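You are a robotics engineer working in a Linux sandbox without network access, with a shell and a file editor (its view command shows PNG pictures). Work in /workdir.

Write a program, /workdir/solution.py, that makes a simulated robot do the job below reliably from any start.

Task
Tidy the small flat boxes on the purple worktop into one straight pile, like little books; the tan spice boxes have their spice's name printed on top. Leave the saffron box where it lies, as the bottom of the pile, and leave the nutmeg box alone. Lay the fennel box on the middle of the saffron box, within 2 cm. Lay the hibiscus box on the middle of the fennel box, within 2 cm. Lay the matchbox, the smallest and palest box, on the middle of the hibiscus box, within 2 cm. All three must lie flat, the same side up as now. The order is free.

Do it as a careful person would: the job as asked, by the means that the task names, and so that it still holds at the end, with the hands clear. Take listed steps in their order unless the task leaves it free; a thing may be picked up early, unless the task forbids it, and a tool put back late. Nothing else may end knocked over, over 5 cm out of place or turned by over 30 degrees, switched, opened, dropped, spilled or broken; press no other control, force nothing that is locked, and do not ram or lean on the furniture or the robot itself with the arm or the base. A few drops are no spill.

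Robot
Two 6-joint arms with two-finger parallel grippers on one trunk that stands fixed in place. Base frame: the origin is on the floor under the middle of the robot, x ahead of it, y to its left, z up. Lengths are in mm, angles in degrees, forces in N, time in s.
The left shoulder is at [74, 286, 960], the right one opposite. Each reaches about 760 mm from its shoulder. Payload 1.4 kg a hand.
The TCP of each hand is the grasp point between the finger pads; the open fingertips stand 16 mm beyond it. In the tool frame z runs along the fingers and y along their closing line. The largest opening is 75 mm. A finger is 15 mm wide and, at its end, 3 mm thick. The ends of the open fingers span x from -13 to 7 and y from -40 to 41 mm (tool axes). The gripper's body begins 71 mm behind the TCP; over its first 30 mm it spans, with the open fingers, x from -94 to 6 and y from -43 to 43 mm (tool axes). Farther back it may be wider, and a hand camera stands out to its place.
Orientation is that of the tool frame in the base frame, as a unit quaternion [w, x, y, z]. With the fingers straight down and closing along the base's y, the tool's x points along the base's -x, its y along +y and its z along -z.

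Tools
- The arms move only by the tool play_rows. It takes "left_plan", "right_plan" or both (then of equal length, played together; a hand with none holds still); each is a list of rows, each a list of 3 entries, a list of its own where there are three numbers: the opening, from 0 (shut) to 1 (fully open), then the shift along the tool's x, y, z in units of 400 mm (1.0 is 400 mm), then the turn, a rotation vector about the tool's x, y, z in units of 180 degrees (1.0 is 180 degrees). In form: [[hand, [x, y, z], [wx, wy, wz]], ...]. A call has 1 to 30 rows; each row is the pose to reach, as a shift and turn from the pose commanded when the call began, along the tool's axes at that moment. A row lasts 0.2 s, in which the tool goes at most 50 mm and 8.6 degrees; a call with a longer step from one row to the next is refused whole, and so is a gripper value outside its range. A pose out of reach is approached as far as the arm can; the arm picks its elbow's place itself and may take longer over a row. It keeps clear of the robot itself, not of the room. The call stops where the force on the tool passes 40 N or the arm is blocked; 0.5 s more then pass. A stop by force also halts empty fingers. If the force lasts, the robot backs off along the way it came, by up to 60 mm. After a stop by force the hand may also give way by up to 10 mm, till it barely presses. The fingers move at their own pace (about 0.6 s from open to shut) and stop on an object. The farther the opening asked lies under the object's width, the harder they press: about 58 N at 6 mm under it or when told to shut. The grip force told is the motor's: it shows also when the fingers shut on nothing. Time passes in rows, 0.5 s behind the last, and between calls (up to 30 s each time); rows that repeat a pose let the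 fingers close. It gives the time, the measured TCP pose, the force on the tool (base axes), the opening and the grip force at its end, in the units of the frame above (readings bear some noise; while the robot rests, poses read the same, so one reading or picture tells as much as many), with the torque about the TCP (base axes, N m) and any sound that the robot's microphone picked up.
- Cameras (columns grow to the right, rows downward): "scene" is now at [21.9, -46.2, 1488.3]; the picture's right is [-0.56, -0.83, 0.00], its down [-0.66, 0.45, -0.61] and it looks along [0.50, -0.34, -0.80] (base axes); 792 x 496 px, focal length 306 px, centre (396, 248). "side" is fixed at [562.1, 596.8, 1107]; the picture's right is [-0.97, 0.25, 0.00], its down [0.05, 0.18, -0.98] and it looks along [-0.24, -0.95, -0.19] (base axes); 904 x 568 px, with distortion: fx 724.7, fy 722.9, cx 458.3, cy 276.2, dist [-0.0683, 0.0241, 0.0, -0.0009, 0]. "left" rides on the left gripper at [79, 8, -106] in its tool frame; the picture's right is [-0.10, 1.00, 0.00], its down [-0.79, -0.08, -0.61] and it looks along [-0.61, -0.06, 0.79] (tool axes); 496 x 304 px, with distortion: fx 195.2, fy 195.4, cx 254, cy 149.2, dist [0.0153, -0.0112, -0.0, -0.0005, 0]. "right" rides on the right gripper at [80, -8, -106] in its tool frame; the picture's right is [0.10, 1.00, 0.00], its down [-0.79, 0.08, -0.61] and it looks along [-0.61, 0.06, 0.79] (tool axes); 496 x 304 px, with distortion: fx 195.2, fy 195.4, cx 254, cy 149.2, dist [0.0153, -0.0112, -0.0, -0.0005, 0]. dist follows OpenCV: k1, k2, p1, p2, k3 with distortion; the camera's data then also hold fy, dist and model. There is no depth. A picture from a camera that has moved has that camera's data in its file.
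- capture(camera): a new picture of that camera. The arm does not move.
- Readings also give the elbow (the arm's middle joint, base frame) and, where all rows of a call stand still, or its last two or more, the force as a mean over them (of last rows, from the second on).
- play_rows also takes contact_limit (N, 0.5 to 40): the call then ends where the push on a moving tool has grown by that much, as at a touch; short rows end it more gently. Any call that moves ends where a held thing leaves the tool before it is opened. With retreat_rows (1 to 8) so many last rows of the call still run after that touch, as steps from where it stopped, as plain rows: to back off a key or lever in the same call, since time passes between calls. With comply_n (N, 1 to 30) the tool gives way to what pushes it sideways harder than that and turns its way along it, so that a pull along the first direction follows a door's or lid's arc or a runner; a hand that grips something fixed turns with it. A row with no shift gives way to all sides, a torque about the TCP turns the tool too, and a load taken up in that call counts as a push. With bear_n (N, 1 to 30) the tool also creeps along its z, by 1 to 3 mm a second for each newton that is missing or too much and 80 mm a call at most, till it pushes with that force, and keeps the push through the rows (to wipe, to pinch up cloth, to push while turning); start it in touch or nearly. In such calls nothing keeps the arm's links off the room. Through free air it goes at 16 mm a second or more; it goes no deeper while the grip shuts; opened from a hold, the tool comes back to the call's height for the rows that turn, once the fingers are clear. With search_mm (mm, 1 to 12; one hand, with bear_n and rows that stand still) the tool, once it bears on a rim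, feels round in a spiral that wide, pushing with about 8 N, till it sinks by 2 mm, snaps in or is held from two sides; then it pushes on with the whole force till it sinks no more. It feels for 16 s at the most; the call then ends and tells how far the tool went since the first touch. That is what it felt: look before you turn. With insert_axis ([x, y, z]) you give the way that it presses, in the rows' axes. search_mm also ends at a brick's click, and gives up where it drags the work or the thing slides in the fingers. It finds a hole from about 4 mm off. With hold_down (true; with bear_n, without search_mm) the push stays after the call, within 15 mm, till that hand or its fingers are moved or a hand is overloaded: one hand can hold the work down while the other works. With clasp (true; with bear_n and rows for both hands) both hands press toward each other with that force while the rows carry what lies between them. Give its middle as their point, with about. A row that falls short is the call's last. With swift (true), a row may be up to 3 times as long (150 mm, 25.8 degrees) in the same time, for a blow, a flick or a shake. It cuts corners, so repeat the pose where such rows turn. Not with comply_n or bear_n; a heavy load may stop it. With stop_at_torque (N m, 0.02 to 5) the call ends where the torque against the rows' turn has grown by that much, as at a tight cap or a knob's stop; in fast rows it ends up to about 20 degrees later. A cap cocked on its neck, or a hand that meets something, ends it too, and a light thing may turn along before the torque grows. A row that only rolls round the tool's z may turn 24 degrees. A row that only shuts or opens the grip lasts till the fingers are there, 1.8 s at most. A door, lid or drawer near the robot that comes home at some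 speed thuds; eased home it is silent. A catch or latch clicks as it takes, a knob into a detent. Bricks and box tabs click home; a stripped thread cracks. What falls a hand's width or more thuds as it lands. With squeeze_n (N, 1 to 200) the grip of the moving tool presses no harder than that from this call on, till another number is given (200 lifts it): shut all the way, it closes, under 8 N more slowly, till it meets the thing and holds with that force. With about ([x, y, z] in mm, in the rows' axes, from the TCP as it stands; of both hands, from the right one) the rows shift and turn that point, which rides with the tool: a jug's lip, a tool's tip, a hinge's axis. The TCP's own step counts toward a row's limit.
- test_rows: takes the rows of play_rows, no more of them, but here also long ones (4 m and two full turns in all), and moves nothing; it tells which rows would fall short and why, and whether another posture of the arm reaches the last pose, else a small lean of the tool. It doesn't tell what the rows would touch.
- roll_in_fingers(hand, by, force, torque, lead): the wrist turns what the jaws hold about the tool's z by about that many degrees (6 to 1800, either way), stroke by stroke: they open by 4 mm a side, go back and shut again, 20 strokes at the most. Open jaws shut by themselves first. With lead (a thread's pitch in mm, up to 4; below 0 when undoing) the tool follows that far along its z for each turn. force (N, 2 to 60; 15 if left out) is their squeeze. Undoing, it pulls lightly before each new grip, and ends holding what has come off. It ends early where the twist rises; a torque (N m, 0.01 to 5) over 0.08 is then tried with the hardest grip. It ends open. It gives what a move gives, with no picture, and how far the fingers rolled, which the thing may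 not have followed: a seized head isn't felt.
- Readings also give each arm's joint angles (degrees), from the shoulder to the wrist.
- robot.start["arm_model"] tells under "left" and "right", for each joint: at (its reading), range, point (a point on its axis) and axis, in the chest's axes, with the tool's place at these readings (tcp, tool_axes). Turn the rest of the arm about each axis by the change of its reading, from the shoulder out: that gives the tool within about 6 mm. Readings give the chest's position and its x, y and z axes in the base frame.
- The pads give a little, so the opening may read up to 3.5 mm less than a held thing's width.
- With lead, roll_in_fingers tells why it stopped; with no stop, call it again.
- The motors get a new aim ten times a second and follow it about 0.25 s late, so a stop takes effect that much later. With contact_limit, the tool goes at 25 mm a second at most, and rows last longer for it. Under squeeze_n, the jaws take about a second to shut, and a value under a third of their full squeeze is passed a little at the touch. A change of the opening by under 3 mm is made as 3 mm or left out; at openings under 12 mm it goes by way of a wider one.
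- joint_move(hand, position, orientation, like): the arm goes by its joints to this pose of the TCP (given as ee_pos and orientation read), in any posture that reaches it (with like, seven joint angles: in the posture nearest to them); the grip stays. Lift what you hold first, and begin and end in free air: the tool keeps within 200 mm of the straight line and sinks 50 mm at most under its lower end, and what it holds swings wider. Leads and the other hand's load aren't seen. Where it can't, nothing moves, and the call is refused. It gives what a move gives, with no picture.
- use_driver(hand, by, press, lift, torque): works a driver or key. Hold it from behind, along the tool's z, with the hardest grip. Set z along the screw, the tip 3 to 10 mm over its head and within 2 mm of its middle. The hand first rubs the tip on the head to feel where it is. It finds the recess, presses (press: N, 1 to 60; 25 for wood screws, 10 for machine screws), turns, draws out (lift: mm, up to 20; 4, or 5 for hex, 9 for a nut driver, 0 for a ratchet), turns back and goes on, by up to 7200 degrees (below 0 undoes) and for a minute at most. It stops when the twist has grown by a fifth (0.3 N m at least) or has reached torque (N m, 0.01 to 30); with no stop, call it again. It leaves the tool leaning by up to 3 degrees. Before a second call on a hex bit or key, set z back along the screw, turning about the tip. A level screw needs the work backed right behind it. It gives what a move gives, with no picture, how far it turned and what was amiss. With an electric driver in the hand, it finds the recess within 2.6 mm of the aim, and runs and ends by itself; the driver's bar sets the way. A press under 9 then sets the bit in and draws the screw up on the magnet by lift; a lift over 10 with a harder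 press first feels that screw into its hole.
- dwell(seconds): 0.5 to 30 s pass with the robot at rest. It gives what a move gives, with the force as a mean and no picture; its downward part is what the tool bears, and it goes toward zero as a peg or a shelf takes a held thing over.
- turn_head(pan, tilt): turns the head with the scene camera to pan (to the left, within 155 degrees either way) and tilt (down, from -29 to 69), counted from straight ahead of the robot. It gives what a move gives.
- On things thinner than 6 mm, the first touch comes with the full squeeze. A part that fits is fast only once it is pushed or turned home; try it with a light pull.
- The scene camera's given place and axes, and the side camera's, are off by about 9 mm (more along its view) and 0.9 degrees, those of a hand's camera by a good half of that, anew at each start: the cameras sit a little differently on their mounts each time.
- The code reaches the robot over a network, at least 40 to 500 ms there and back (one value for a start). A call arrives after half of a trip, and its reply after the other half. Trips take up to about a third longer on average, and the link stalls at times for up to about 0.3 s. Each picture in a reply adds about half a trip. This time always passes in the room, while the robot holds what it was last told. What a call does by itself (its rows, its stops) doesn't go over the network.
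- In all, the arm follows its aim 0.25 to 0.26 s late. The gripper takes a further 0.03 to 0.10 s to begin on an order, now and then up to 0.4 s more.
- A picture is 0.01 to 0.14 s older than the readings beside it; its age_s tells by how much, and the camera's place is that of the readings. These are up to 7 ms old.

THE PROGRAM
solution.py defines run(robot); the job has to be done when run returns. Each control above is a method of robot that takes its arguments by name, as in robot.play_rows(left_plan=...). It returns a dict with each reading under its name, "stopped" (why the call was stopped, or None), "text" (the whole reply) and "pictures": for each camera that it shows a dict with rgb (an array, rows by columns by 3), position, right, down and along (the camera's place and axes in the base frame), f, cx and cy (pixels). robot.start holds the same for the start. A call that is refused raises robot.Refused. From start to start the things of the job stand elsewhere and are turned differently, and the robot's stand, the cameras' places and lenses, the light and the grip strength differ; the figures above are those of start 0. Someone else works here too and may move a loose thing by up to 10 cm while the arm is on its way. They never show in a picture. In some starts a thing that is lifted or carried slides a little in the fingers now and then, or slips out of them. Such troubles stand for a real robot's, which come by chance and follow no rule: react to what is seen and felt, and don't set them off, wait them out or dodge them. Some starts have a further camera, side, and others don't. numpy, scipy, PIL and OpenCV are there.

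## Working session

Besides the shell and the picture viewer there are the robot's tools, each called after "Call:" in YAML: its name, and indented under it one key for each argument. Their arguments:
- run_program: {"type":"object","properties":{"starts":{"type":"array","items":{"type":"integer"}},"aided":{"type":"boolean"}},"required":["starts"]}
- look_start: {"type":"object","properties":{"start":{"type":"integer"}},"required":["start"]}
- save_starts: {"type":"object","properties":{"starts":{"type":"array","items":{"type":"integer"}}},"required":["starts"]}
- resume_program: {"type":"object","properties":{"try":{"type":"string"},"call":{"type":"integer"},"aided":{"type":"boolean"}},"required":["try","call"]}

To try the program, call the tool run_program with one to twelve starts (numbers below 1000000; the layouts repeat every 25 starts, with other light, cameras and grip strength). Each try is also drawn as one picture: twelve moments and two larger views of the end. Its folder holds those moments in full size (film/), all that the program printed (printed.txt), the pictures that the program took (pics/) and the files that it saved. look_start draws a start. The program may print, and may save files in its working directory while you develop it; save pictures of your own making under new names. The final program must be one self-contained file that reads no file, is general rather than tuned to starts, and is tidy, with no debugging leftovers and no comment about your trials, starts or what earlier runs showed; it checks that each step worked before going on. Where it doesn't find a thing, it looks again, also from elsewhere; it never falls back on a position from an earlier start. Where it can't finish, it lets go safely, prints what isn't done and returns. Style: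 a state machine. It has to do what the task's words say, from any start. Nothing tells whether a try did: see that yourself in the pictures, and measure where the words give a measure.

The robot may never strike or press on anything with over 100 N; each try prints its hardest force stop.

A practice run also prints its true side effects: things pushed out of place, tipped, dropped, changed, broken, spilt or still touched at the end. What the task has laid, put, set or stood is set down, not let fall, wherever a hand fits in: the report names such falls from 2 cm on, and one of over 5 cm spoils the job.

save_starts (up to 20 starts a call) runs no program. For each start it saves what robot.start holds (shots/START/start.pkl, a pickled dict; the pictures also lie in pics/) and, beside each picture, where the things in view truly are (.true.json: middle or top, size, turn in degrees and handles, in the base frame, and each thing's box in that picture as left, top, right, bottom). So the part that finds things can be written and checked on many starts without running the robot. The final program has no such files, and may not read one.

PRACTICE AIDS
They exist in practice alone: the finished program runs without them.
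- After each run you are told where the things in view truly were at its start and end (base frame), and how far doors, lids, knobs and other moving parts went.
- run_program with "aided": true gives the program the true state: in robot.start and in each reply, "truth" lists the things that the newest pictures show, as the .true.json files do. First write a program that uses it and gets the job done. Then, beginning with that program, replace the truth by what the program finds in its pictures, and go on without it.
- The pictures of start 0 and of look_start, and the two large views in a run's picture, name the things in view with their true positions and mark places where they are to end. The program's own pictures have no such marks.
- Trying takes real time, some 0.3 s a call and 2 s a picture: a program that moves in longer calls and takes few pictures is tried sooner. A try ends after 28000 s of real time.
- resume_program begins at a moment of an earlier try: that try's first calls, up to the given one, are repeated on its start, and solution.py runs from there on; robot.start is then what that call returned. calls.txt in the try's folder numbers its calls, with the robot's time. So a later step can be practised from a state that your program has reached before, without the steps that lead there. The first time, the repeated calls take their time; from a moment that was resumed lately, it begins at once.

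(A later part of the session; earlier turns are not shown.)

View /tmp/a.png

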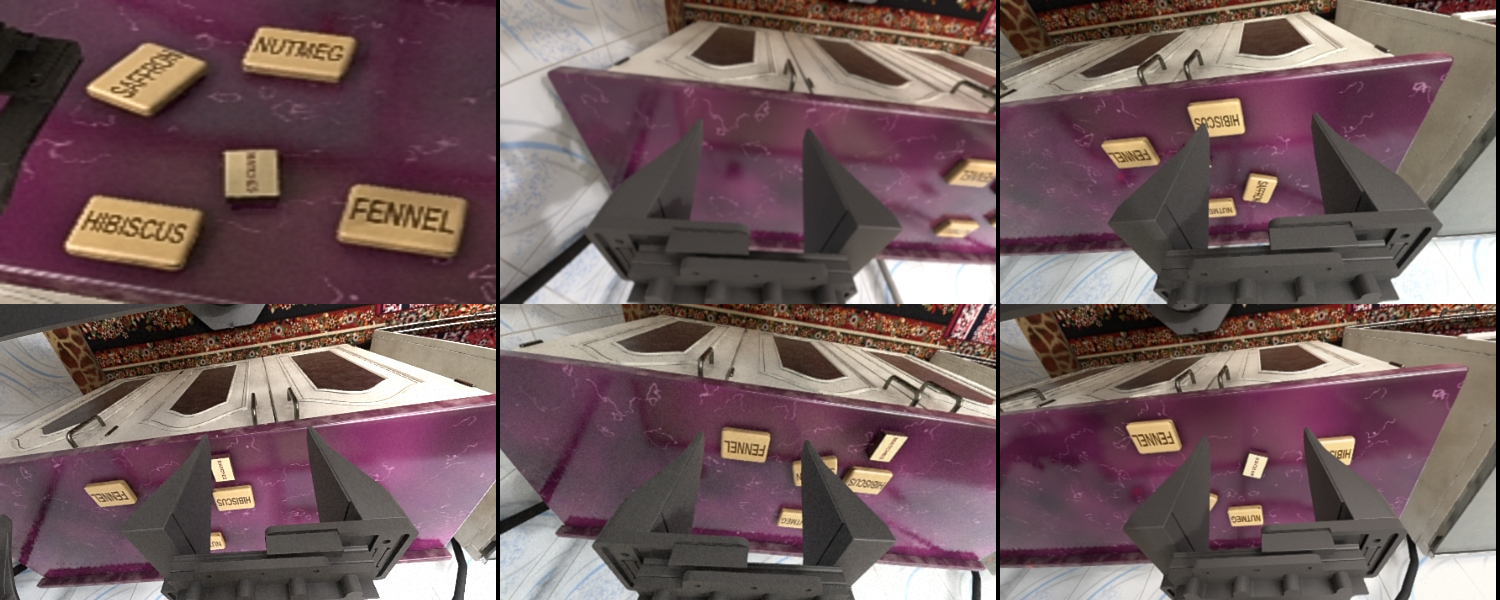

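```bash
cd /workdir/dev; cat > ik.py <<'EOF'
import numpy as np, math
from scipy.spatial.transform import Rotation as Rot
def tool(yaw, lean=0.0, roll=0.0):
    """yaw: direction of tool -x (deg); lean: fingers tip towards -x"""
    return Rot.from_euler('z',yaw,degrees=True).as_matrix()@Rot.from_euler('y',-lean,degrees=True).as_matrix()@Rot.from_euler('x',roll,degrees=True).as_matrix()@np.diag([-1.,1,-1])
L1,L2,OFF=264.0,math.hypot(245,60),math.degrees(math.atan2(60,245))
def ik(side,p,R):
    sg=1 if side=='left' else -1
    W=p+R@np.array([-44.0,0,-166.3])
    d=W[:2]-[60,300*sg]; az=math.atan2(d[1],d[0]); r=math.hypot(*d)-20; h=W[2]-960
    c,s=math.cos(az),math.sin(az)
    M=np.array([[c,s,0],[-s,c,0],[0,0,1]])@R
    z=M[:,2]
    pitch=math.atan2(z[0],-z[2]); side_=math.asin(z[1])
    r4=r-74*math.sin(pitch); h4=h+74*math.cos(pitch)
    D=math.hypot(r4,h4)
    slack=L1+L2-D
    if slack<=0: return None,slack
    el=math.atan2(h4,r4)
    a1=math.acos((L1*L1+D*D-L2*L2)/(2*L1*D)); a2=math.acos((L2*L2+D*D-L1*L1)/(2*L2*D))
    q2=90-math.degrees(el+a1); fe=math.degrees(el-a2)
    q3=90+OFF-fe-q2
    q4=180-math.degrees(pitch)-q2-q3
    x0=np.array([-math.cos(pitch),0,-math.sin(pitch)]); y0=np.cross(z,x0)
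    q6=math.degrees(math.atan2(M[:,0]@y0,M[:,0]@x0))
    return np.array([-sg*math.degrees(az),q2,q3,q4,90+sg*math.degrees(side_),-sg*q6]),slack
if __name__=='__main__':
    import pickle,json
    from kin import Arm
    d=pickle.load(open('../shots/0/start.pkl','rb'))
    np.set_printoptions(precision=2,suppress=True,linewidth=200)
    for side in ('left','right'):
        a=Arm(d,side)
        p,R,_,_=a.fk(np.radians([20,40,60,60,70,50])); print(ik(side,p,R))
    def ok(side,p,R):
        q,sl=ik(side,np.array(p,float),R)
        return q is not None and sl>4 and abs(q[3])<86 and abs(q[5])<113
    for s in range(15):
        T={}
        for c in ('scene','left','right','side'):
            for t in json.load(open(f'../shots/{s}/pics/000_{c}.true.json'))['things']: T[t['name']]=t
        print(s)
        for n,zs in (('fennel box',(843,883)),('hibiscus box',(843,883)),('matchbox',(843,883)),('saffron box',(859,905))):
            t=T[n]; out=[]
            for side in ('left','right'):
                for fl in (0,180):
                    L=[l for l in range(-40,45,5) if all(ok(side,[*t['centre'][:2],z],tool(t['yaw']+fl,l)) for z in zs)]
                    if L: out.append(f"{side[0]}{(t['yaw']+fl+180)%360-180:.0f}:{L[0]}..{L[-1]}")
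            print('   ',n,t['centre'][:2],out)
EOF
python3 ik.py
```

```text
(array([20.  , 40.  , 60.01, 60.  , 69.99, 50.  ]), 41.4577300166269)
(array([20.  , 39.99, 60.02, 59.99, 70.  , 50.  ]), 41.47073012971833)
0
    fennel box [606.0, -332.0] []
    hibiscus box [463.0, -3.0] ['l-90:15..40', 'r90:10..40']
    matchbox [448.0, -164.0] ['l-15:40..40', 'r-15:-10..40']
    saffron box [576.0, -67.0] ['r-2:30..40']
1
    fennel box [451.0, 41.0] ['l-90:0..40', 'l90:-40..-25', 'r90:20..40']
    hibiscus box [398.0, 211.0] ['l-90:-40..40', 'l90:-40..25', 'r90:40..40']
    matchbox [476.0, 152.0] ['l16:-5..40', 'r16:40..40']
    saffron box [580.0, 260.0] ['l-19:20..40']
2
    fennel box [359.0, 89.0] ['l-90:-25..40', 'l90:-40..-20', 'r90:10..40']
    hibiscus box [424.0, 402.0] ['l-90:-40..25', 'l90:-40..40']
    matchbox [439.0, 260.0] ['l-22:-10..40']
    saffron box [537.0, 122.0] ['l-35:15..40']
3
    fennel box [417.0, -196.0] ['r-90:-40..25', 'r90:-40..40']
    hibiscus box [427.0, 89.0] ['l-90:-15..40', 'l90:-40..-5', 'r90:25..40']
    matchbox [411.0, -27.0] ['l65:-40..15', 'l-115:0..40', 'r65:0..40']
    saffron box [515.0, -132.0] ['r27:10..40']
4
    fennel box [439.0, -231.0] ['r-90:-40..35', 'r90:-40..40']
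    hibiscus box [489.0, 11.0] ['l-90:20..40', 'r90:25..40']
    matchbox [406.0, 6.0] ['l0:0..40', 'r0:0..40']
    saffron box [480.0, -94.0] ['l-69:35..40', 'r-69:-40..25', 'r111:-15..40']
5
    fennel box [547.0, -407.0] ['r-90:10..40', 'r90:-40..5']
    hibiscus box [379.0, -45.0] ['l-90:0..40', 'r90:-15..40']
    matchbox [453.0, -168.0] ['l-47:35..40', 'r133:-40..10', 'r-47:-20..40']
    saffron box [534.0, -152.0] ['r-85:-40..0', 'r95:15..40']
6
    fennel box [600.0, -101.0] []
    hibiscus box [522.0, 181.0] ['l-90:-5..40', 'l90:-40..15']
    matchbox [432.0, 82.0] ['l-81:-10..40', 'r99:25..40']
    saffron box [569.0, 24.0] ['l9:35..40', 'r9:40..40']
7
    fennel box [567.0, -146.0] ['r-90:-40..-15', 'r90:35..40']
    hibiscus box [424.0, 226.0] ['l-90:-40..40', 'l90:-40..30']
    matchbox [422.0, 74.0] ['l-25:-5..40', 'r155:-40..-5', 'r-25:25..40']
    saffron box [509.0, -29.0] ['l-2:30..40', 'r-2:20..40']
8
    fennel box [589.0, -155.0] []
    hibiscus box [446.0, 156.0] ['l-90:-25..40', 'l90:-40..15', 'r90:40..40']
    matchbox [401.0, 52.0] ['l-27:-5..40', 'r-27:5..40', 'r153:-40..10']
    saffron box [560.0, 97.0] ['l2:25..40']
9
    fennel box [536.0, -177.0] ['r-90:-40..10', 'r90:5..40']
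    hibiscus box [486.0, 270.0] ['l-90:-40..40', 'l90:-40..40']
    matchbox [401.0, 33.0] ['l-112:-25..40', 'l68:-40..25', 'r68:5..40']
    saffron box [546.0, 31.0] ['l5:30..40', 'r5:35..40']
10
    fennel box [550.0, -272.0] ['r-90:-40..20', 'r90:-10..40']
    hibiscus box [463.0, -17.0] ['l-90:15..40', 'r90:10..40']
    matchbox [428.0, -292.0] ['r-18:-15..40']
    saffron box [587.0, -111.0] []
11
    fennel box [498.0, -128.0] ['r-90:-40..15', 'r90:-5..40']
    hibiscus box [561.0, 183.0] ['l-90:25..40', 'l90:-40..-5']
    matchbox [382.0, 100.0] ['l-75:-15..40', 'r105:15..40']
    saffron box [492.0, 50.0] ['l-16:15..40', 'r-16:35..40']
12
    fennel box [461.0, -193.0] ['r-90:-40..25', 'r90:-30..40']
    hibiscus box [516.0, 27.0] ['l-90:25..40', 'l90:-40..-20', 'r90:35..40']
    matchbox [404.0, -90.0] ['l66:-40..0', 'l-114:20..40', 'r66:-10..40']
    saffron box [610.0, -289.0] ['r-117:-40..-20', 'r63:40..40']
13
    fennel box [411.0, -46.0] ['l-90:10..40', 'r-90:-40..-40', 'r90:-10..40']
    hibiscus box [544.0, 409.0] ['l-90:-40..10', 'l90:5..40']
    matchbox [476.0, 277.0] ['l-91:-40..40', 'l89:-40..40']
    saffron box [541.0, 180.0] ['l-34:15..40']
14
    fennel box [430.0, -310.0] ['r-90:-40..40', 'r90:-40..40']
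    hibiscus box [508.0, 164.0] ['l-90:-10..40', 'l90:-40..20']
    matchbox [512.0, -100.0] ['r28:10..40']
    saffron box [516.0, 69.0] ['l-10:15..40']
```

```bash
cd /workdir/dev; cat > exp_common.py <<'EOF'
import pickle, time
np.set_printoptions(precision=1,suppress=True,linewidth=200)
LOG=[]
def pose(r,side):
    w,x,y,z=r[side+'_orientation']
    return np.array(r[side+'_ee_pos'],float),Rot.from_quat([x,y,z,w]).as_matrix()
class X:
    def __init__(s,robot):
        s.robot=robot; s.r=robot.start; s.grip={'left':1.0,'right':1.0}
    def call(s,name,tag='',**k):
        s.r=getattr(s.robot,name)(**k)
        LOG.append((name,tag,s.r))
        return s.r
    def move(s,side,p,R,step=35,grip=None,hold=0,tag='',**k):
        p0,R0=pose(s.r,side); p=np.array(p,float)
        d=R0.T@(p-p0); w=Rot.from_matrix(R0.T@R).as_rotvec(degrees=True)
        n=int(max(1,np.ceil(np.linalg.norm(d)/step),np.ceil(np.linalg.norm(w)/8)))
        if grip is not None: s.grip[side]=grip
        rows=[[s.grip[side],list(d*i/n/400),list(w*i/n/180)] for i in range(1,n+1)]
        rows+= [rows[-1]]*hold
        r=s.call('play_rows',tag,**{side+'_plan':rows},**k)
        p1,R1=pose(r,side)
        print(f"{tag} t={r['clock']} n={n} tgt",p,'err',p1-p,'rot',Rot.from_matrix(R1@R.T).as_rotvec(degrees=True),'F',r[side+'_contact_force'],'w',r[side+'_grip_width'],r['stopped'],list(r['pictures']))
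        return r
    def save(s):
        pickle.dump((s.robot.start,LOG),open('log.pkl','wb'))
EOF
sed '/^if __name__/,$d' ik.py > ikonly.py
cat ikonly.py exp_common.py - > ../solution.py <<'EOF'
def run(robot):
    import os; print(os.getcwd())
    x=X(robot)
    r=x.move('left',[250,450,1000],tool(30),tag='park')
    print(r['text']); print(r.keys())
    r=x.call('turn_head',pan=-12,tilt=50); print(r['text'], list(r['pictures']))
    for p,yaw,lean in [([430,-164,930],-15,0),([440,-164,880],-15,0),([430,-164,930],-15,30),([520,-90,900],0,30),([560,-67,890],-2,35),([450,-20,930],90,25),([463,-3,880],90,25),([520,-330,930],90,10),([540,-330,890],90,0),([500,-330,930],0,20),([520,-330,930],-70,20)]:
        print('ik',ik('right',np.array(p,float),tool(yaw,lean)))
        x.move('right',p,tool(yaw,lean),tag='a')
        r=x.move('right',p,tool(yaw,lean),tag='b')
        print(r['right_joint angles'])
        r=x.call('capture',camera='right')
    print(r['text'])
    x.save()
EOF
```

```text
(no output)
```

Call:
run_program:
  starts: [0]
  aided: true

```text
start 0: the program crashed; ended at 7 s after 5 calls; force stops 0; side effects: none; picture: runs/002_start0/film.png
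truly, at the start (base frame, mm): fennel box middle [606.0, -332.0, 833.0], turned -90.0 degrees; saffron box middle [576.0, -67.0, 833.0], turned -2.0 degrees; hibiscus box middle [463.0, -3.0, 833.0], turned -90.0 degrees; matchbox middle [448.0, -164.0, 832.0], turned -15.0 degrees; nutmeg box middle [690.0, -92.0, 833.0], turned -90.0 degrees
truly, at the end (base frame, mm): fennel box middle [606.0, -332.0, 833.0], turned -90.0 degrees; saffron box middle [576.0, -67.0, 833.0], turned -2.0 degrees; hibiscus box middle [463.0, -3.0, 833.0], turned -90.0 degrees; matchbox middle [448.0, -164.0, 832.0], turned -15.0 degrees; nutmeg box middle [690.0, -92.0, 833.0], turned -90.0 degrees; oven knob middle [372.0, 718.0, 734.0], turned to 0.0 degrees (shut 0.0, open 210.0)
truly, parts that move: oven knob turns from 0 (shut) to 210 (open) degrees: 0 at the start, 0 to 0 on the way, 0 at the end
9.5, 9.4]
right_elbow: [98.0, -293.9, 1222.8]
left joints allow a turn about the tool's z of: [110.0, -130.0]
chest position: [0.0, 0.0, 960.0]
chest axes: [[1.0, 0.0, 0.0], [0.0, 1.0, 0.0], [0.0, 0.0, 1.0]]
head pan, tilt: [-34.3, 52.8]
dict_keys(['stopped', 'text', 'clock', 'left_ee_pos', 'left_orientation', 'left_contact_force', 'left_wrist_torque', 'left_grip_width', 'left_gripper_force', 'left_joint angles', 'left_elbow', 'right_ee_pos', 'right_orientation', 'right_contact_force', 'right_wrist_torque', 'right_grip_width', 'right_gripper_force', 'right_joint angles', 'right_elbow', "left joints allow a turn about the tool's z of", 'chest position', 'chest axes', 'head pan, tilt', 'truth', 'pictures'])
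clock: 4.3
left_ee_pos: [249.1, 451.0, 999.2]
left_orientation: [0.002, -0.259, 0.966, 0.002]
left_contact_force: [-1.4, -1.9, -1.6]
left_wrist_torque: [0.0, -0.01, 0.05]
left_grip_width: 74.9
left_gripper_force: 0.0
left_joint angles: [-37.2, 2.7, 0.0, 97.4, 79.6, 90.2, -7.1]
left_elbow: [86.0, 319.9, 1223.9]
right_ee_pos: [303.8, -251.6, 997.6]
right_orientation: [0.001, 0.001, 1.0, 0.004]
right_contact_force: [-0.8, 0.3, -0.6]
right_wrist_torque: [-0.01, -0.01, 0.01]
right_grip_width: 74.9
right_gripper_force: 0.0
right_joint angles: [9.3, 4.1, 0.0, 96.3, 79.3, 89.5, 9.4]
right_elbow: [98.0, -293.9, 1222.8]
chest position: [0.0, 0.0, 960.0]
chest axes: [[1.0, 0.0, 0.0], [0.0, 1.0, 0.0], [0.0, 0.0, 1.0]]
head pan, tilt: [-12.0, 49.9] []
ik (array([16.8, 36.9, 67. , 76.1, 90. , 31.8]), 54.639904799140766)
a t=5.9 n=5 tgt [ 430. -164.  930.] err [-1.5 -2.   3. ] rot [ 0.4 -0.4  0.2] F [-9.8, -3.0, -2.2] w 74.9 None []
b t=6.7 n=1 tgt [ 430. -164.  930.] err [ 0.2  0.7 -0.5] rot [-0.1  0.  -0.2] F [-4.7, -2.9, -1.0] w 74.9 None []
[16.9, 37.1, 0.0, 66.8, 76.2, 90.1, 32.1]
ik (array([16.4, 40.5, 72.5, 67. , 90. , 31.4]), 66.22736410836245)
Traceback (most recent call last):
  File "solution.py", line 61, in run
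    x.move('right',p,tool(yaw,lean),tag='a')
    ~~~~~~^^^^^^^^^^^^^^^^^^^^^^^^^^^^^^^^^^
  File "solution.py", line 41, in move
    p0,R0=pose(s.r,side); p=np.array(p,float)
          ~~~~^^^^^^^^^^
  File "solution.py", line 31, in pose
    w,x,y,z=r[side+'_orientation']
            ~^^^^^^^^^^^^^^^^^^^^^
KeyError: 'right_orientation'
```

```bash
cd /workdir/dev; python3 - <<'EOF'
s=open('exp_common.py').read()
s=s.replace("""        s.r=getattr(s.robot,name)(**k)
        LOG.append((name,tag,s.r))
        return s.r""","""        r=getattr(s.robot,name)(**k)
        s.r={**s.r,**r}
        LOG.append((name,tag,s.r))
        return r""")
open('exp_common.py','w').write(s)
EOF
cat ikonly.py exp_common.py - > ../solution.py <<'EOF'
def run(robot):
    x=X(robot)
    r=x.move('left',[250,450,1000],tool(30),tag='park')
    r=x.call('turn_head',pan=-12,tilt=50)
    for p,yaw,lean in [([430,-164,930],-15,0),([440,-164,880],-15,0),([430,-164,930],-15,30),([520,-90,900],0,30),([560,-67,890],-2,35),([450,-20,930],90,25),([463,-3,880],90,25),([520,-330,930],90,10),([540,-330,890],90,0),([500,-330,930],0,20),([520,-330,930],-70,20)]:
        x.move('right',p,tool(yaw,lean),tag='a')
        r=x.move('right',p,tool(yaw,lean),tag='b')
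        r=x.call('capture',camera='right')
    print(r['text'], r.keys())
    x.call('capture',camera='scene')
    x.save()
EOF
```

```text
(no output)
```

Call:
run_program:
  starts: [0]
  aided: true

```text
start 0: the program ran to its end; ended at 34 s after 36 calls; force stops 0; side effects: none; picture: runs/003_start0/film.png
truly, at the start (base frame, mm): fennel box middle [606.0, -332.0, 833.0], turned -90.0 degrees; saffron box middle [576.0, -67.0, 833.0], turned -2.0 degrees; hibiscus box middle [463.0, -3.0, 833.0], turned -90.0 degrees; matchbox middle [448.0, -164.0, 832.0], turned -15.0 degrees; nutmeg box middle [690.0, -92.0, 833.0], turned -90.0 degrees
truly, at the end (base frame, mm): fennel box middle [606.0, -332.0, 833.0], turned -90.0 degrees; saffron box middle [576.0, -67.0, 833.0], turned -2.0 degrees; hibiscus box middle [463.0, -3.0, 833.0], turned -90.0 degrees; matchbox middle [448.0, -164.0, 832.0], turned -15.0 degrees; nutmeg box middle [690.0, -92.0, 833.0], turned -90.0 degrees; oven knob middle [372.0, 718.0, 734.0], turned to 0.0 degrees (shut 0.0, open 210.0)
truly, parts that move: oven knob turns from 0 (shut) to 210 (open) degrees: 0 at the start, 0 to 0 on the way, 0 at the end
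] err [-1.8 -1.7  2.5] rot [ 0.4 -0.3  0.3] F [-6.7, -2.4, -0.5] w 74.9 None []
b t=6.7 n=1 tgt [ 430. -164.  930.] err [0.5 0.2 0.5] rot [-0.1  0.  -0.2] F [-7.4, -3.2, -1.8] w 74.9 None []
a t=7.8 n=2 tgt [ 440. -164.  880.] err [1.3 3.1 1.4] rot [ 0.1 -0.4 -0.3] F [1.4, -0.1, 2.0] w 74.9 None []
b t=8.6 n=1 tgt [ 440. -164.  880.] err [-1.2  0.4 -1.6] rot [-0.2  0.3  0.2] F [-5.7, 1.0, -0.6] w 74.9 None []
a t=10.1 n=4 tgt [ 430. -164.  930.] err [ 1.5 -0.7 -5. ] rot [0.  0.9 0.2] F [3.9, 0.6, -0.1] w 74.9 None []
b t=10.9 n=1 tgt [ 430. -164.  930.] err [ 0.6  0.9 -0.4] rot [-0.1 -0.  -0. ] F [4.7, 1.9, 0.6] w 74.9 None []
a t=12.4 n=4 tgt [520. -90. 900.] err [-0.7 -3.4  6.1] rot [-0.  -1.4 -0.7] F [-6.9, -5.4, -1.9] w 74.9 None []
b t=13.2 n=1 tgt [520. -90. 900.] err [0.7 0.7 0. ] rot [ 0.   0.2 -0.1] F [-5.3, -3.6, -1.3] w 74.9 None []
a t=14.4 n=2 tgt [560. -67. 890.] err [-0.1  0.7  3.3] rot [0.4 0.7 0.7] F [3.9, 1.2, -0.1] w 74.9 None []
b t=15.2 n=1 tgt [560. -67. 890.] err [-1.   0.2 -4.7] rot [-0.2  0.2  0.1] F [6.3, 2.8, 1.4] w 74.9 None []
a t=18.3 n=12 tgt [450. -20. 930.] err [ 0.7 -1.8  0.8] rot [-0.2 -0.5 -0.7] F [-9.4, -5.9, -3.8] w 74.9 None []
b t=19.1 n=1 tgt [450. -20. 930.] err [-0.2 -0.7  0.3] rot [-0.   0.1 -0.2] F [-5.8, -3.6, -2.2] w 74.9 None []
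a t=20.2 n=2 tgt [463.  -3. 880.] err [-1.2 -0.8 -1. ] rot [-0.3  0.5  0.7] F [-8.9, -5.0, -0.2] w 74.9 None []
b t=21.1 n=1 tgt [463.  -3. 880.] err [ 2.2  3.5 -0.3] rot [ 0.3 -0.4  0.1] F [7.5, 4.9, 1.0] w 74.9 None []
a t=23.8 n=10 tgt [ 520. -330.  930.] err [-2.2  2.7  1.9] rot [ 0.1 -0.2 -0. ] F [-12.6, 0.4, -3.1] w 74.9 None []
b t=24.6 n=1 tgt [ 520. -330.  930.] err [ 1.2  0.8 -0.4] rot [ 0.1 -0.2  0.1] F [-11.2, 1.4, -2.7] w 74.9 None []
a t=25.7 n=2 tgt [ 540. -330.  890.] err [-0.5 -4.6  2.6] rot [ 0.4 -0.1  0.2] F [-12.0, -1.4, -1.4] w 74.9 None []
b t=26.4 n=1 tgt [ 540. -330.  890.] err [ 0.5  0.1 -3.1] rot [-0.2  0.3 -0.3] F [7.5, 0.4, 1.0] w 74.9 None []
a t=29.6 n=12 tgt [ 500. -330.  930.] err [-0.1  4.7 -8.3] rot [-0.2  0.9  0.4] F [7.8, -0.9, 1.7] w 74.9 None []
b t=30.3 n=1 tgt [ 500. -330.  930.] err [-0.6 -0.3 -2.2] rot [-0.2  0.3 -0. ] F [7.7, 1.3, 0.7] w 74.9 None []
a t=32.8 n=9 tgt [ 520. -330.  930.] err [-1.6 -3.3  9.8] rot [ 0.1 -1.4  0. ] F [-5.2, -0.5, -2.1] w 74.9 None []
b t=33.6 n=1 tgt [ 520. -330.  930.] err [ 0.3 -1.   0.3] rot [ 0.3  0.2 -0.3] F [-2.7, -1.1, -1.7] w 74.9 None []
taken dict_keys(['stopped', 'text', 'taken', 'truth', 'pictures'])
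```

```bash
cd /workdir; ls runs/003_start0 runs/003_start0/pics | head -70 | tr '\n' ' '; head -5 runs/003_start0/calls.txt | cut -c1-250; cd dev; cat > util.py <<'EOF'
import numpy as np, cv2, pickle, glob
from PIL import Image
def montage(ims,cols,path):
    h=max(i.shape[0] for i in ims); w=max(i.shape[1] for i in ims)
    W=np.zeros((h*((len(ims)+cols-1)//cols),w*cols,3),np.uint8)
    for k,i in enumerate(ims):
        if i.ndim==2: i=np.dstack([i]*3)
        W[(k//cols)*h:(k//cols)*h+i.shape[0],(k%cols)*w:(k%cols)*w+i.shape[1]]=i
    Image.fromarray(W).save(path)
def load(run):
    return pickle.load(open(glob.glob(f'/workdir/runs/{run}*/**/log.pkl',recursive=True)[0],'rb'))
def proj(p,X):
    X=np.asarray(X,float)-p['position']; c=np.stack([X@p['right'],X@p['down'],X@p['along']],-1)
    x,y=c[...,0]/c[...,2],c[...,1]/c[...,2]
    if 'dist' in p:
        k1,k2,p1,p2,k3=p['dist']; r2=x*x+y*y; g=1+r2*(k1+r2*(k2+r2*k3))
        x,y=x*g+2*p1*x*y+p2*(r2+2*x*x),y*g+p1*(r2+2*y*y)+2*p2*x*y
    return np.stack([p['f']*x+p['cx'],p.get('fy',p['f'])*y+p['cy']],-1)
def corners(t,z):
    a=np.radians(t['yaw']); u=np.array([np.cos(a),np.sin(a),0]); v=np.array([-np.sin(a),np.cos(a),0])
    c=np.array([*t['centre'][:2],z])
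    return np.array([c+u*i*t['size'][0]/2+v*j*t['size'][1]/2 for i,j in((1,1),(1,-1),(-1,-1),(-1,1))])
EOF
python3 -c "
from util import *
st,L=load('003')
ims=[]
for n,tag,r in L:
    if n=='capture' and 'right' in r['pictures']:
        p=r['pictures']['right']; im=p['rgb'].copy()
        for t in r['truth']['things'] if isinstance(r['truth'],dict) else r['truth']:
            cv2.polylines(im,[proj(p,corners(t,t['foot_top_z'][1])).round().astype(np.int32)],True,(0,255,0),1)
        ims.append(im)
print(r['truth'])
montage(ims[:9],3,'/tmp/a.png')
"
```

```text
runs/003_start0: calls.txt film film.png log.pkl pics printed.txt solution.py  runs/003_start0/pics: 000_left.json 000_left.png 000_right.json 000_right.png 000_scene.json 000_scene.png 000_side.json 000_side.png 006_right.json 006_right.png 009_right.json 009_right.png 012_right.json 012_right.png 016_right.json 016_right.png 019_right.json 019_right.png 023_right.json 023_right.png 026_right.json 026_right.png 030_right.json 030_right.png 033_right.json 033_right.png 037_right.json 037_right.png 040_right.json 040_right.png 041_scene.json 041_scene.png 1 3.0 s play_rows
2 4.3 s turn_head
3 5.9 s play_rows
4 6.7 s play_rows
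5 6.8 s capture
[{'name': 'fennel box', 'centre': [606.0, -332.0, 833.0], 'size': [80.0, 60.0, 16.0], 'yaw': -90.0, 'tilt': 0, 'foot_top_z': [825.0, 841.0]}, {'name': 'saffron box', 'centre': [576.0, -67.0, 833.0], 'size': [80.0, 60.0, 16.0], 'yaw': -2.0, 'tilt': 0, 'foot_top_z': [825.0, 841.0]}, {'name': 'hibiscus box', 'centre': [463.0, -3.0, 833.0], 'size': [80.0, 60.0, 16.0], 'yaw': -90.0, 'tilt': 0, 'foot_top_z': [825.0, 841.0]}, {'name': 'matchbox', 'centre': [448.0, -164.0, 832.0], 'size': [53.0, 36.0, 14.0], 'yaw': -15.0, 'tilt': 0, 'foot_top_z': [825.0, 839.0]}, {'name': 'nutmeg box', 'centre': [690.0, -92.0, 833.0], 'size': [80.0, 60.0, 16.0], 'yaw': -90.0, 'tilt': 0, 'foot_top_z': [825.0, 841.0]}, {'name': 'oven knob', 'centre': [372.0, 718.0, 734.0], 'handles': [[363.0, 718.0, 734.0]], 'moves': 'turns', 'axis': [1.0, 0.0, 0.0], 'pivot': [382.0, 718.0, 734.0], 'now': 0.0, 'shut_open': [0.0, 210.0]}]<string>:9: RuntimeWarning: invalid value encountered in cast
```

View /tmp/a.png

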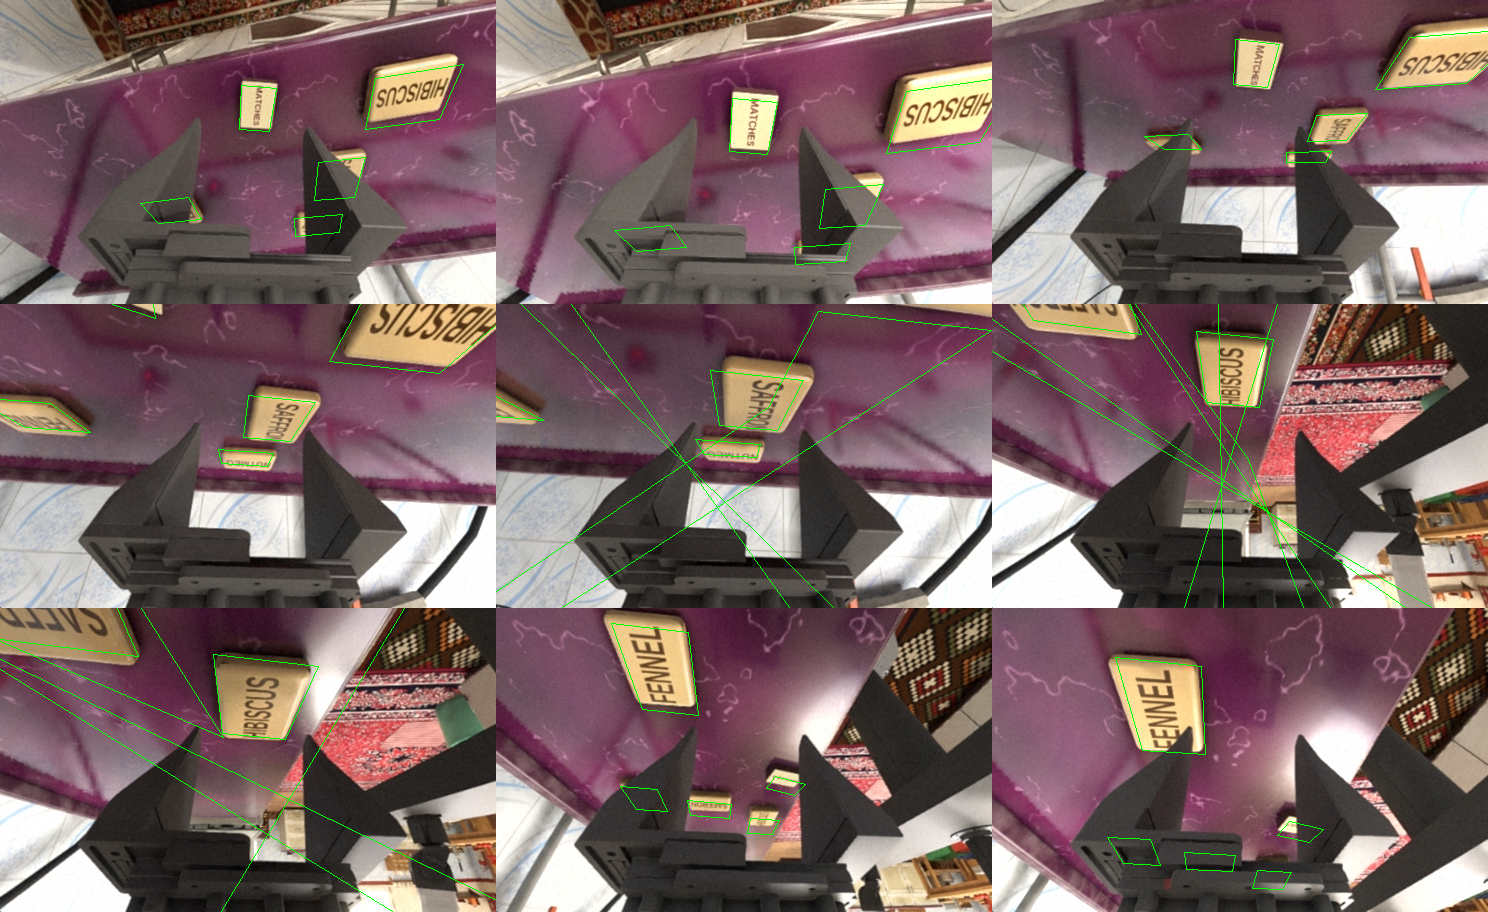

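```bash
cd /workdir/dev; find / \( -name "*.ttf" -o -name "*.otf" \) 2>/dev/null | head; python3 -c "
from util import *
st,L=load('003')
P=[r['pictures']['right'] for n,tag,r in L if n=='capture' and 'right' in r['pictures']]
def crop(p,x,y,w=160,h=120): return cv2.resize(p['rgb'][y:y+h,x:x+w],None,fx=3,fy=3,interpolation=cv2.INTER_CUBIC)
montage([crop(P[0],330,30),crop(P[1],180,60),crop(P[4],190,40),crop(P[6],190,30),crop(P[8],90,35),crop(P[1],175,100)],3,'/tmp/a.png')
for s in range(6):
    d=pickle.load(open(f'../shots/{s}/start.pkl','rb'))
    from scipy.spatial.transform import Rotation as Rot
    for side in ('left','right'):
        w,x,y,z=d[side+'_orientation']; R=Rot.from_quat([x,y,z,w]).as_matrix(); p=d['pictures'][side]
        print(side,(R.T@(p['position']-d[side+'_ee_pos'])).round(1),(R.T@p['along']).round(3),p['f'],p['cx'],p['cy'],p['dist'])
"
```

```text
left [  79.7    8.  -105.4] [-0.609 -0.059  0.791] 195.2 254.0 149.2 [ 0.0153 -0.0112 -0.     -0.0005  0.    ]
right [  80.3   -7.6 -105.8] [-0.609  0.061  0.791] 195.2 254.0 149.2 [ 0.0153 -0.0112 -0.     -0.0005  0.    ]
left [  80.1    8.2 -104.8] [-0.611 -0.06   0.789] 195.2 254.0 149.2 [ 0.0153 -0.0112 -0.     -0.0005  0.    ]
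right [  79.6   -7.  -105.7] [-0.612  0.061  0.789] 195.2 254.0 149.2 [ 0.0153 -0.0112 -0.     -0.0005  0.    ]
left [  79.2    7.5 -105.9] [-0.61  -0.058  0.79 ] 195.2 254.0 149.2 [ 0.0153 -0.0112 -0.     -0.0005  0.    ]
right [  79.1   -7.5 -105.9] [-0.609  0.061  0.791] 195.2 254.0 149.2 [ 0.0153 -0.0112 -0.     -0.0005  0.    ]
left [  79.1    7.9 -105.5] [-0.609 -0.06   0.791] 195.2 254.0 149.2 [ 0.0153 -0.0112 -0.     -0.0005  0.    ]
right [  79.3   -7.1 -106.1] [-0.608  0.059  0.791] 195.2 254.0 149.2 [ 0.0153 -0.0112 -0.     -0.0005  0.    ]
left [  79.4    7.8 -105.5] [-0.608 -0.06   0.791] 195.2 254.0 149.2 [ 0.0153 -0.0112 -0.     -0.0005  0.    ]
right [  78.8   -7.8 -106.2] [-0.608  0.059  0.792] 195.2 254.0 149.2 [ 0.0153 -0.0112 -0.     -0.0005  0.    ]
left [  82.     8.  -104.1] [-0.61  -0.061  0.79 ] 195.2 254.0 149.2 [ 0.0153 -0.0112 -0.     -0.0005  0.    ]
right [  79.8   -8.1 -106.1] [-0.61   0.058  0.791] 195.2 254.0 149.2 [ 0.0153 -0.0112 -0.     -0.0005  0.    ]
```

View /tmp/a.png

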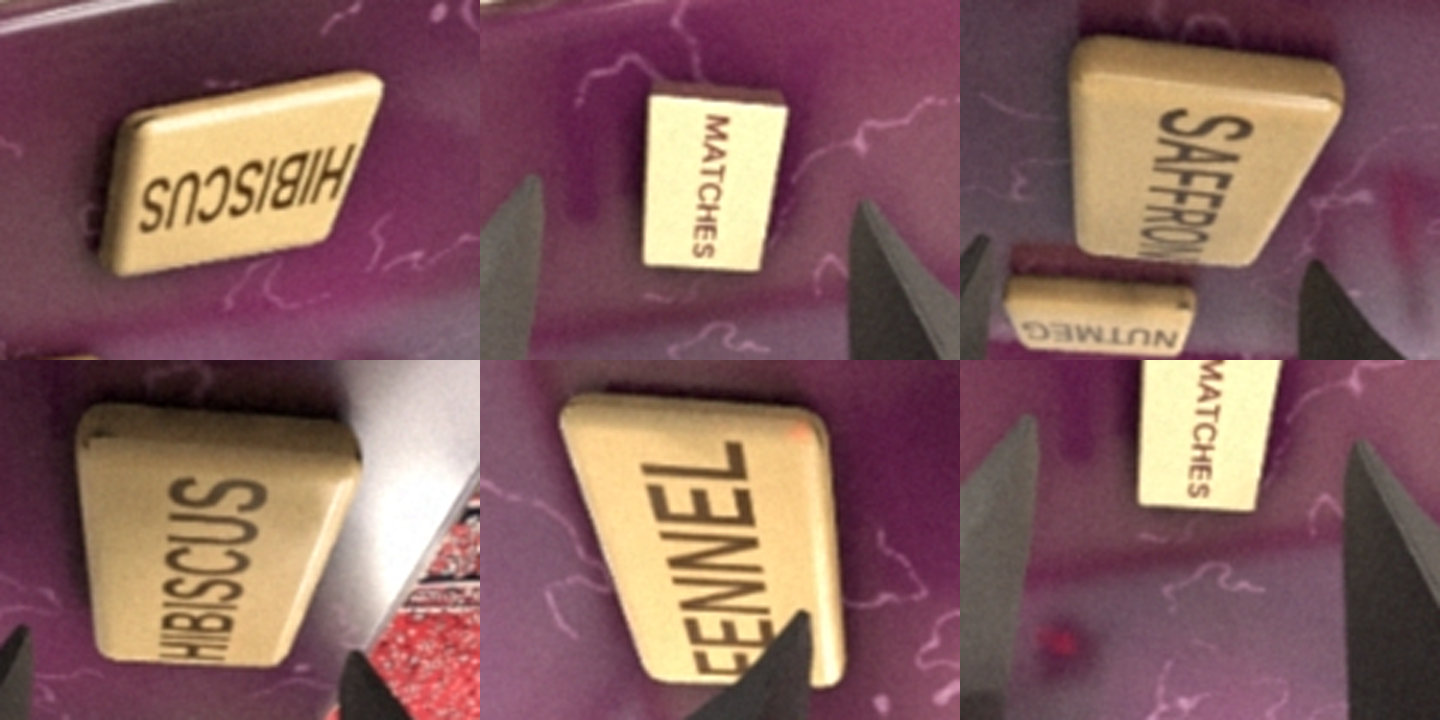

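```bash
cd /workdir/dev; cat > fit0.py <<'EOF'
from util import *
from scipy.spatial.transform import Rotation as Rot
from scipy.ndimage import map_coordinates
def samp(img,uv): return map_coordinates(img,[uv[...,1],uv[...,0]],order=1,mode='nearest')
def outline(p,c,R,half,r,rv=None):
    """model points (box frame) on the silhouette"""
    eye=R.T@(p['position']-c)
    if r==0: pts=np.array([[i*half[0],j*half[1],half[2]] for i,j in((1,1),(1,-1),(-1,-1),(-1,1))])
    else:
        pts=[]
        a=np.linspace(0,2*np.pi,24,endpoint=False)
        for s in np.array(np.meshgrid([-1,1],[-1,1],[-1,1])).reshape(3,-1).T:
            m=s*(np.array(half)-r); d=m-eye; D=np.linalg.norm(d); d/=D
            u=np.cross(d,[0.3,0.9,0.1]); u/=np.linalg.norm(u); v=np.cross(d,u)
            pts.append(m-d*r*r/D+r*(np.outer(np.cos(a),u)+np.outer(np.sin(a),v)))
        pts=np.vstack(pts)
    X=pts@R.T+c-p['position']; z=X@p['along']
    if z.min()<20: return None
    n=np.c_[X@p['right']/z,X@p['down']/z]*p['f']
    h=cv2.convexHull(n.astype(np.float32),returnPoints=False).ravel(); h=np.r_[h,h[0]]
    s=np.r_[0,np.cumsum(np.linalg.norm(np.diff(n[h],axis=0),axis=1))]
    t=np.linspace(0,s[-1],100,endpoint=False)
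    return np.stack([np.interp(t,s,pts[h,k]) for k in range(3)],1)
def edges(p,img,uv,reach):
    tg=np.roll(uv,-1,0)-np.roll(uv,1,0); tg/=np.linalg.norm(tg,axis=1)[:,None]+1e-9
    n=np.c_[tg[:,1],-tg[:,0]]; n*=np.sign(np.sum(n*(uv-uv.mean(0))))
    s=np.arange(-reach,reach+.01,.5)
    Q=uv[:,None]+s[None,:,None]*n[:,None]
    prof=(samp(img,Q)+samp(img,Q+tg[:,None])+samp(img,Q-tg[:,None]))/3
    g=prof[:,:-4]-prof[:,4:]; k=g[:,1:-1].argmax(1)+1; i=np.arange(len(k))
    a,b,c=g[i,k-1],g[i,k],g[i,k+1]
    off=s[k+2]+.5*np.clip(.5*(a-c)/np.minimum(a-2*b+c,-1e-6),-1,1)
    H,W=img.shape
    ok=(uv[:,0]>3)&(uv[:,0]<W-4)&(uv[:,1]>3)&(uv[:,1]<H-4)&(b>15)
    return uv+off[:,None]*n,n,ok
def fitcam(p,things,r=5,dims=(0,0,0),dbg=None):
    """true camera pose from boxes at their true places"""
    rgb=p['rgb'].astype(np.float32); Y=cv2.GaussianBlur(rgb[...,1]-rgb[...,2],(0,0),.6); G=rgb[...,1]
    grey=(np.abs(rgb[...,0]-rgb[...,1])<14)&(rgb.max(2)<125)
    grey=cv2.dilate(cv2.morphologyEx(grey.astype(np.uint8),cv2.MORPH_OPEN,np.ones((3,3))),np.ones((5,5))).astype(np.float32)
    x=np.zeros(6)
    def cam(x):
        r_=Rot.from_rotvec(x[:3],degrees=True).as_matrix()
        return {**p,'position':p['position']+x[3:],**{k:r_@p[k] for k in('right','down','along')}}
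    for reach in (16,12,8,6,4,3,3,3):
        q=cam(x); PP=[];E=[];N=[]
        for t in things:
            if 'size' not in t: continue
            R=Rot.from_euler('z',t['yaw'],degrees=True).as_matrix(); c=np.array(t['centre']); m=t['name']=='matchbox'
            o=outline(q,c,R,np.array(t['size'])/2+(0 if m else np.array(dims)),0 if m else r)
            if o is None: continue
            X=o@R.T+c; uv=proj(q,X)
            d=(X-q['position']); cs=(d@q['along'])/np.linalg.norm(d,axis=1)
            if cs.min()<0.4: continue
            e,n,ok=edges(q,G if m else Y,uv,reach); ok&=samp(grey,e)<.1
            PP.append(X[ok]);E.append(e[ok]);N.append(n[ok])
        PP,E,N=map(np.vstack,(PP,E,N))
        for it in range(4):
            f=lambda x:np.sum((proj(cam(x),PP)-E)*N,1)
            r0=f(x); J=np.stack([(f(x+d*.01)-r0)/.01 for d in np.eye(6)],1)
            w=1/(1+(r0/(reach/5))**2); W=np.diag([1/9]*3+[1/100]*3)
            x=x-np.linalg.solve(J.T@(J*w[:,None])+W,J.T@(w*r0)+W@x)
    if dbg is not None:
        im=cv2.resize(p['rgb'],None,fx=2,fy=2,interpolation=cv2.INTER_CUBIC)
        for e in proj(cam(x),PP): cv2.circle(im,tuple((e*2+.5).round().astype(int).tolist()),1,(0,255,0),-1)
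        dbg.append(im)
    return cam(x),x,np.mean(np.minimum(np.abs(r0),1.5)),len(r0)
if __name__=='__main__':
    np.set_printoptions(precision=2,suppress=True,linewidth=200)
    st,L=load('003')
    C=[r for n,tag,r in L if n=='capture' and 'right' in r['pictures']]
    things=st['truth']
    for r_ in (3,4,5,6,7):
        print(r_,np.array([fitcam(r['pictures']['right'],things,r_)[2] for r in C]))
    dbg=[]
    for r in C:
        p=r['pictures']['right']; q,x,e,n=fitcam(p,things,5,dbg=dbg)
        tcp=np.array(r['right_ee_pos']); rr=Rot.from_rotvec(x[:3],degrees=True)
        w,a,b,c=r['right_orientation']; R=Rot.from_quat([a,b,c,w]).as_matrix()
        dt=rr.apply(tcp-p['position'])+q['position']-tcp
        print(tcp,'rot',x[:3],'toolrot',R.T@x[:3],'dTCP',dt,'tool',R.T@dt,round(e,2),n)
    montage([d[:400,200:] for d in dbg[1:11:2]+dbg[4:5]],2,'/tmp/a.png')
EOF
python3 fit0.py
```

```text
3 [0.44 0.47 0.63 0.74 0.46 0.3  0.23 0.35 0.22 0.45 0.16]
4 [0.35 0.37 0.52 0.58 0.37 0.26 0.2  0.29 0.21 0.4  0.14]
5 [0.24 0.24 0.35 0.4  0.27 0.18 0.18 0.24 0.19 0.27 0.13]
6 [0.17 0.14 0.19 0.19 0.18 0.18 0.17 0.22 0.19 0.15 0.12]
7 [0.21 0.23 0.19 0.25 0.24 0.25 0.14 0.24 0.2  0.21 0.1 ]
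[ 430.5 -163.8  930.5] rot [ 1.79  1.78 -0.88] toolrot [-1.27  2.19  0.88] dTCP [ 6.64 -4.55  0.18] tool [-7.6  -2.65 -0.18] 0.24 255
[ 438.8 -163.6  878.4] rot [ 1.83  1.94 -0.56] toolrot [-1.28  2.34  0.54] dTCP [ 6.32 -2.99  0.01] tool [-6.87 -1.28 -0.03] 0.24 196
[ 430.6 -163.1  929.6] rot [1.11 2.25 0.41] toolrot [-0.63  2.46 -0.12] dTCP [ 4.98 -5.06 -2.35] tool [-4.11 -3.59  5.11] 0.35 315
[520.7 -89.3 900. ] rot [0.77 2.39 0.23] toolrot [-0.78  2.39  0.18] dTCP [ 5.99 -6.15 -3.05] tool [-3.69 -6.14  5.63] 0.4 271
[559.  -66.8 885.3] rot [0.7  2.94 0.92] toolrot [-1.03  2.96 -0.42] dTCP [ 4.03 -8.18 -2.78] tool [-1.92 -8.03  4.76] 0.27 189
[449.8 -20.7 930.3] rot [ 0.56  2.13 -0.39] toolrot [-1.77 -0.55  1.25] dTCP [ 0.52 -3.76 -2.83] tool [ 4.6  -0.54  0.98] 0.18 104
[465.2   0.5 879.7] rot [ 0.36  2.05 -0.54] toolrot [-1.62 -0.36  1.37] dTCP [ 1.14 -6.09 -1.93] tool [ 6.34 -1.12 -0.86] 0.18 64
[ 521.2 -329.2  929.6] rot [ 1.83  2.   -0.68] toolrot [-1.84 -1.84  1.02] dTCP [-0.54  5.32  1.11] tool [-5.43  0.52 -0.17] 0.24 313
[ 540.5 -329.9  886.9] rot [ 1.9   2.34 -0.86] toolrot [-2.36 -1.89  0.84] dTCP [-1.23  1.55 -2.2 ] tool [-1.55  1.23  2.21] 0.19 130
[ 499.4 -330.3  927.8] rot [2.7  1.63 0.37] toolrot [-2.66  1.63  0.56] dTCP [ 4.16  1.76 -0.99] tool [-3.58  1.76  2.33] 0.27 310
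[ 520.3 -331.   930.3] rot [ 2.05  0.3  -0.45] toolrot [-0.23  2.04  0.55] dTCP [ 0.42 -4.64  0.  ] tool [-4.25 -1.17  1.51] 0.13 100
```

```bash
cd /workdir/dev; cat > reach.py <<'EOF'
from ikonly import *
def T(yaw,lean,roll): return Rot.from_euler('ZXY',[yaw,roll,-lean],degrees=True).as_matrix()@np.diag([-1.,1,-1])
def ok(side,p,R):
    q,sl=ik(side,np.array(p,float),R)
    return q is not None and sl>3 and abs(q[3])<87 and abs(q[5])<115
def minroll(c,yaw,zs,dy,lmax,e):
    for roll in range(0,30):
        for side in('left','right'):
            for fl in(0,180):
                for lean in range(-25,lmax+1,5):
                    for sr in(1,-1):
                        for d in (dy,-dy):
                            a=np.radians(yaw+fl); 
                            for ee in(e,-e):
                                p=np.array(c)+ee*np.array([np.cos(a),np.sin(a)])
                                if all(ok(side,[*p,z],T(yaw+fl+d,lean,sr*roll)) for z in zs): return f'{roll}({side[0]}{yaw+fl:.0f},l{lean})'
for c,yaw,zs in [((606,-332),-90,(844,864)),((600,-101),-90,(844,864)),((589,-155),-90,(844,864)),((587,-111),92,(860,)),((587,-111),92,(890,905)),((610,-289),-117,(890,905)),((569,24),9,(890,905)),((610,0),90,(890,905)),((610,0),45,(890,905))]:
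    print(c,yaw,zs,[(dy,minroll(c,yaw,zs,dy,35,15)) for dy in(0,8,15)])
EOF
python3 reach.py
```

```text
(606, -332) -90 (844, 864) [(0, '8(r-90,l15)'), (8, '4(r90,l-25)'), (15, '0(r90,l-25)')]
(600, -101) -90 (844, 864) [(0, '6(r-90,l-25)'), (8, '0(r-90,l-25)'), (15, '1(r90,l35)')]
(589, -155) -90 (844, 864) [(0, '2(r-90,l-25)'), (8, '0(r-90,l-25)'), (15, '0(r-90,l-25)')]
(587, -111) 92 (860,) [(0, '3(r272,l-25)'), (8, '0(r272,l-25)'), (15, '0(r92,l35)')]
(587, -111) 92 (890, 905) [(0, '6(r272,l-25)'), (8, '1(r272,l-25)'), (15, '0(r272,l-25)')]
(610, -289) -117 (890, 905) [(0, '0(r-117,l-25)'), (8, '0(r63,l30)'), (15, '0(r63,l30)')]
(569, 24) 9 (890, 905) [(0, '0(l9,l35)'), (8, '0(l9,l30)'), (15, '0(l9,l30)')]
(610, 0) 90 (890, 905) [(0, '16(l90,l-25)'), (8, '17(l270,l35)'), (15, '16(l270,l35)')]
(610, 0) 45 (890, 905) [(0, '8(r45,l35)'), (8, '9(r45,l35)'), (15, '10(r45,l35)')]
```

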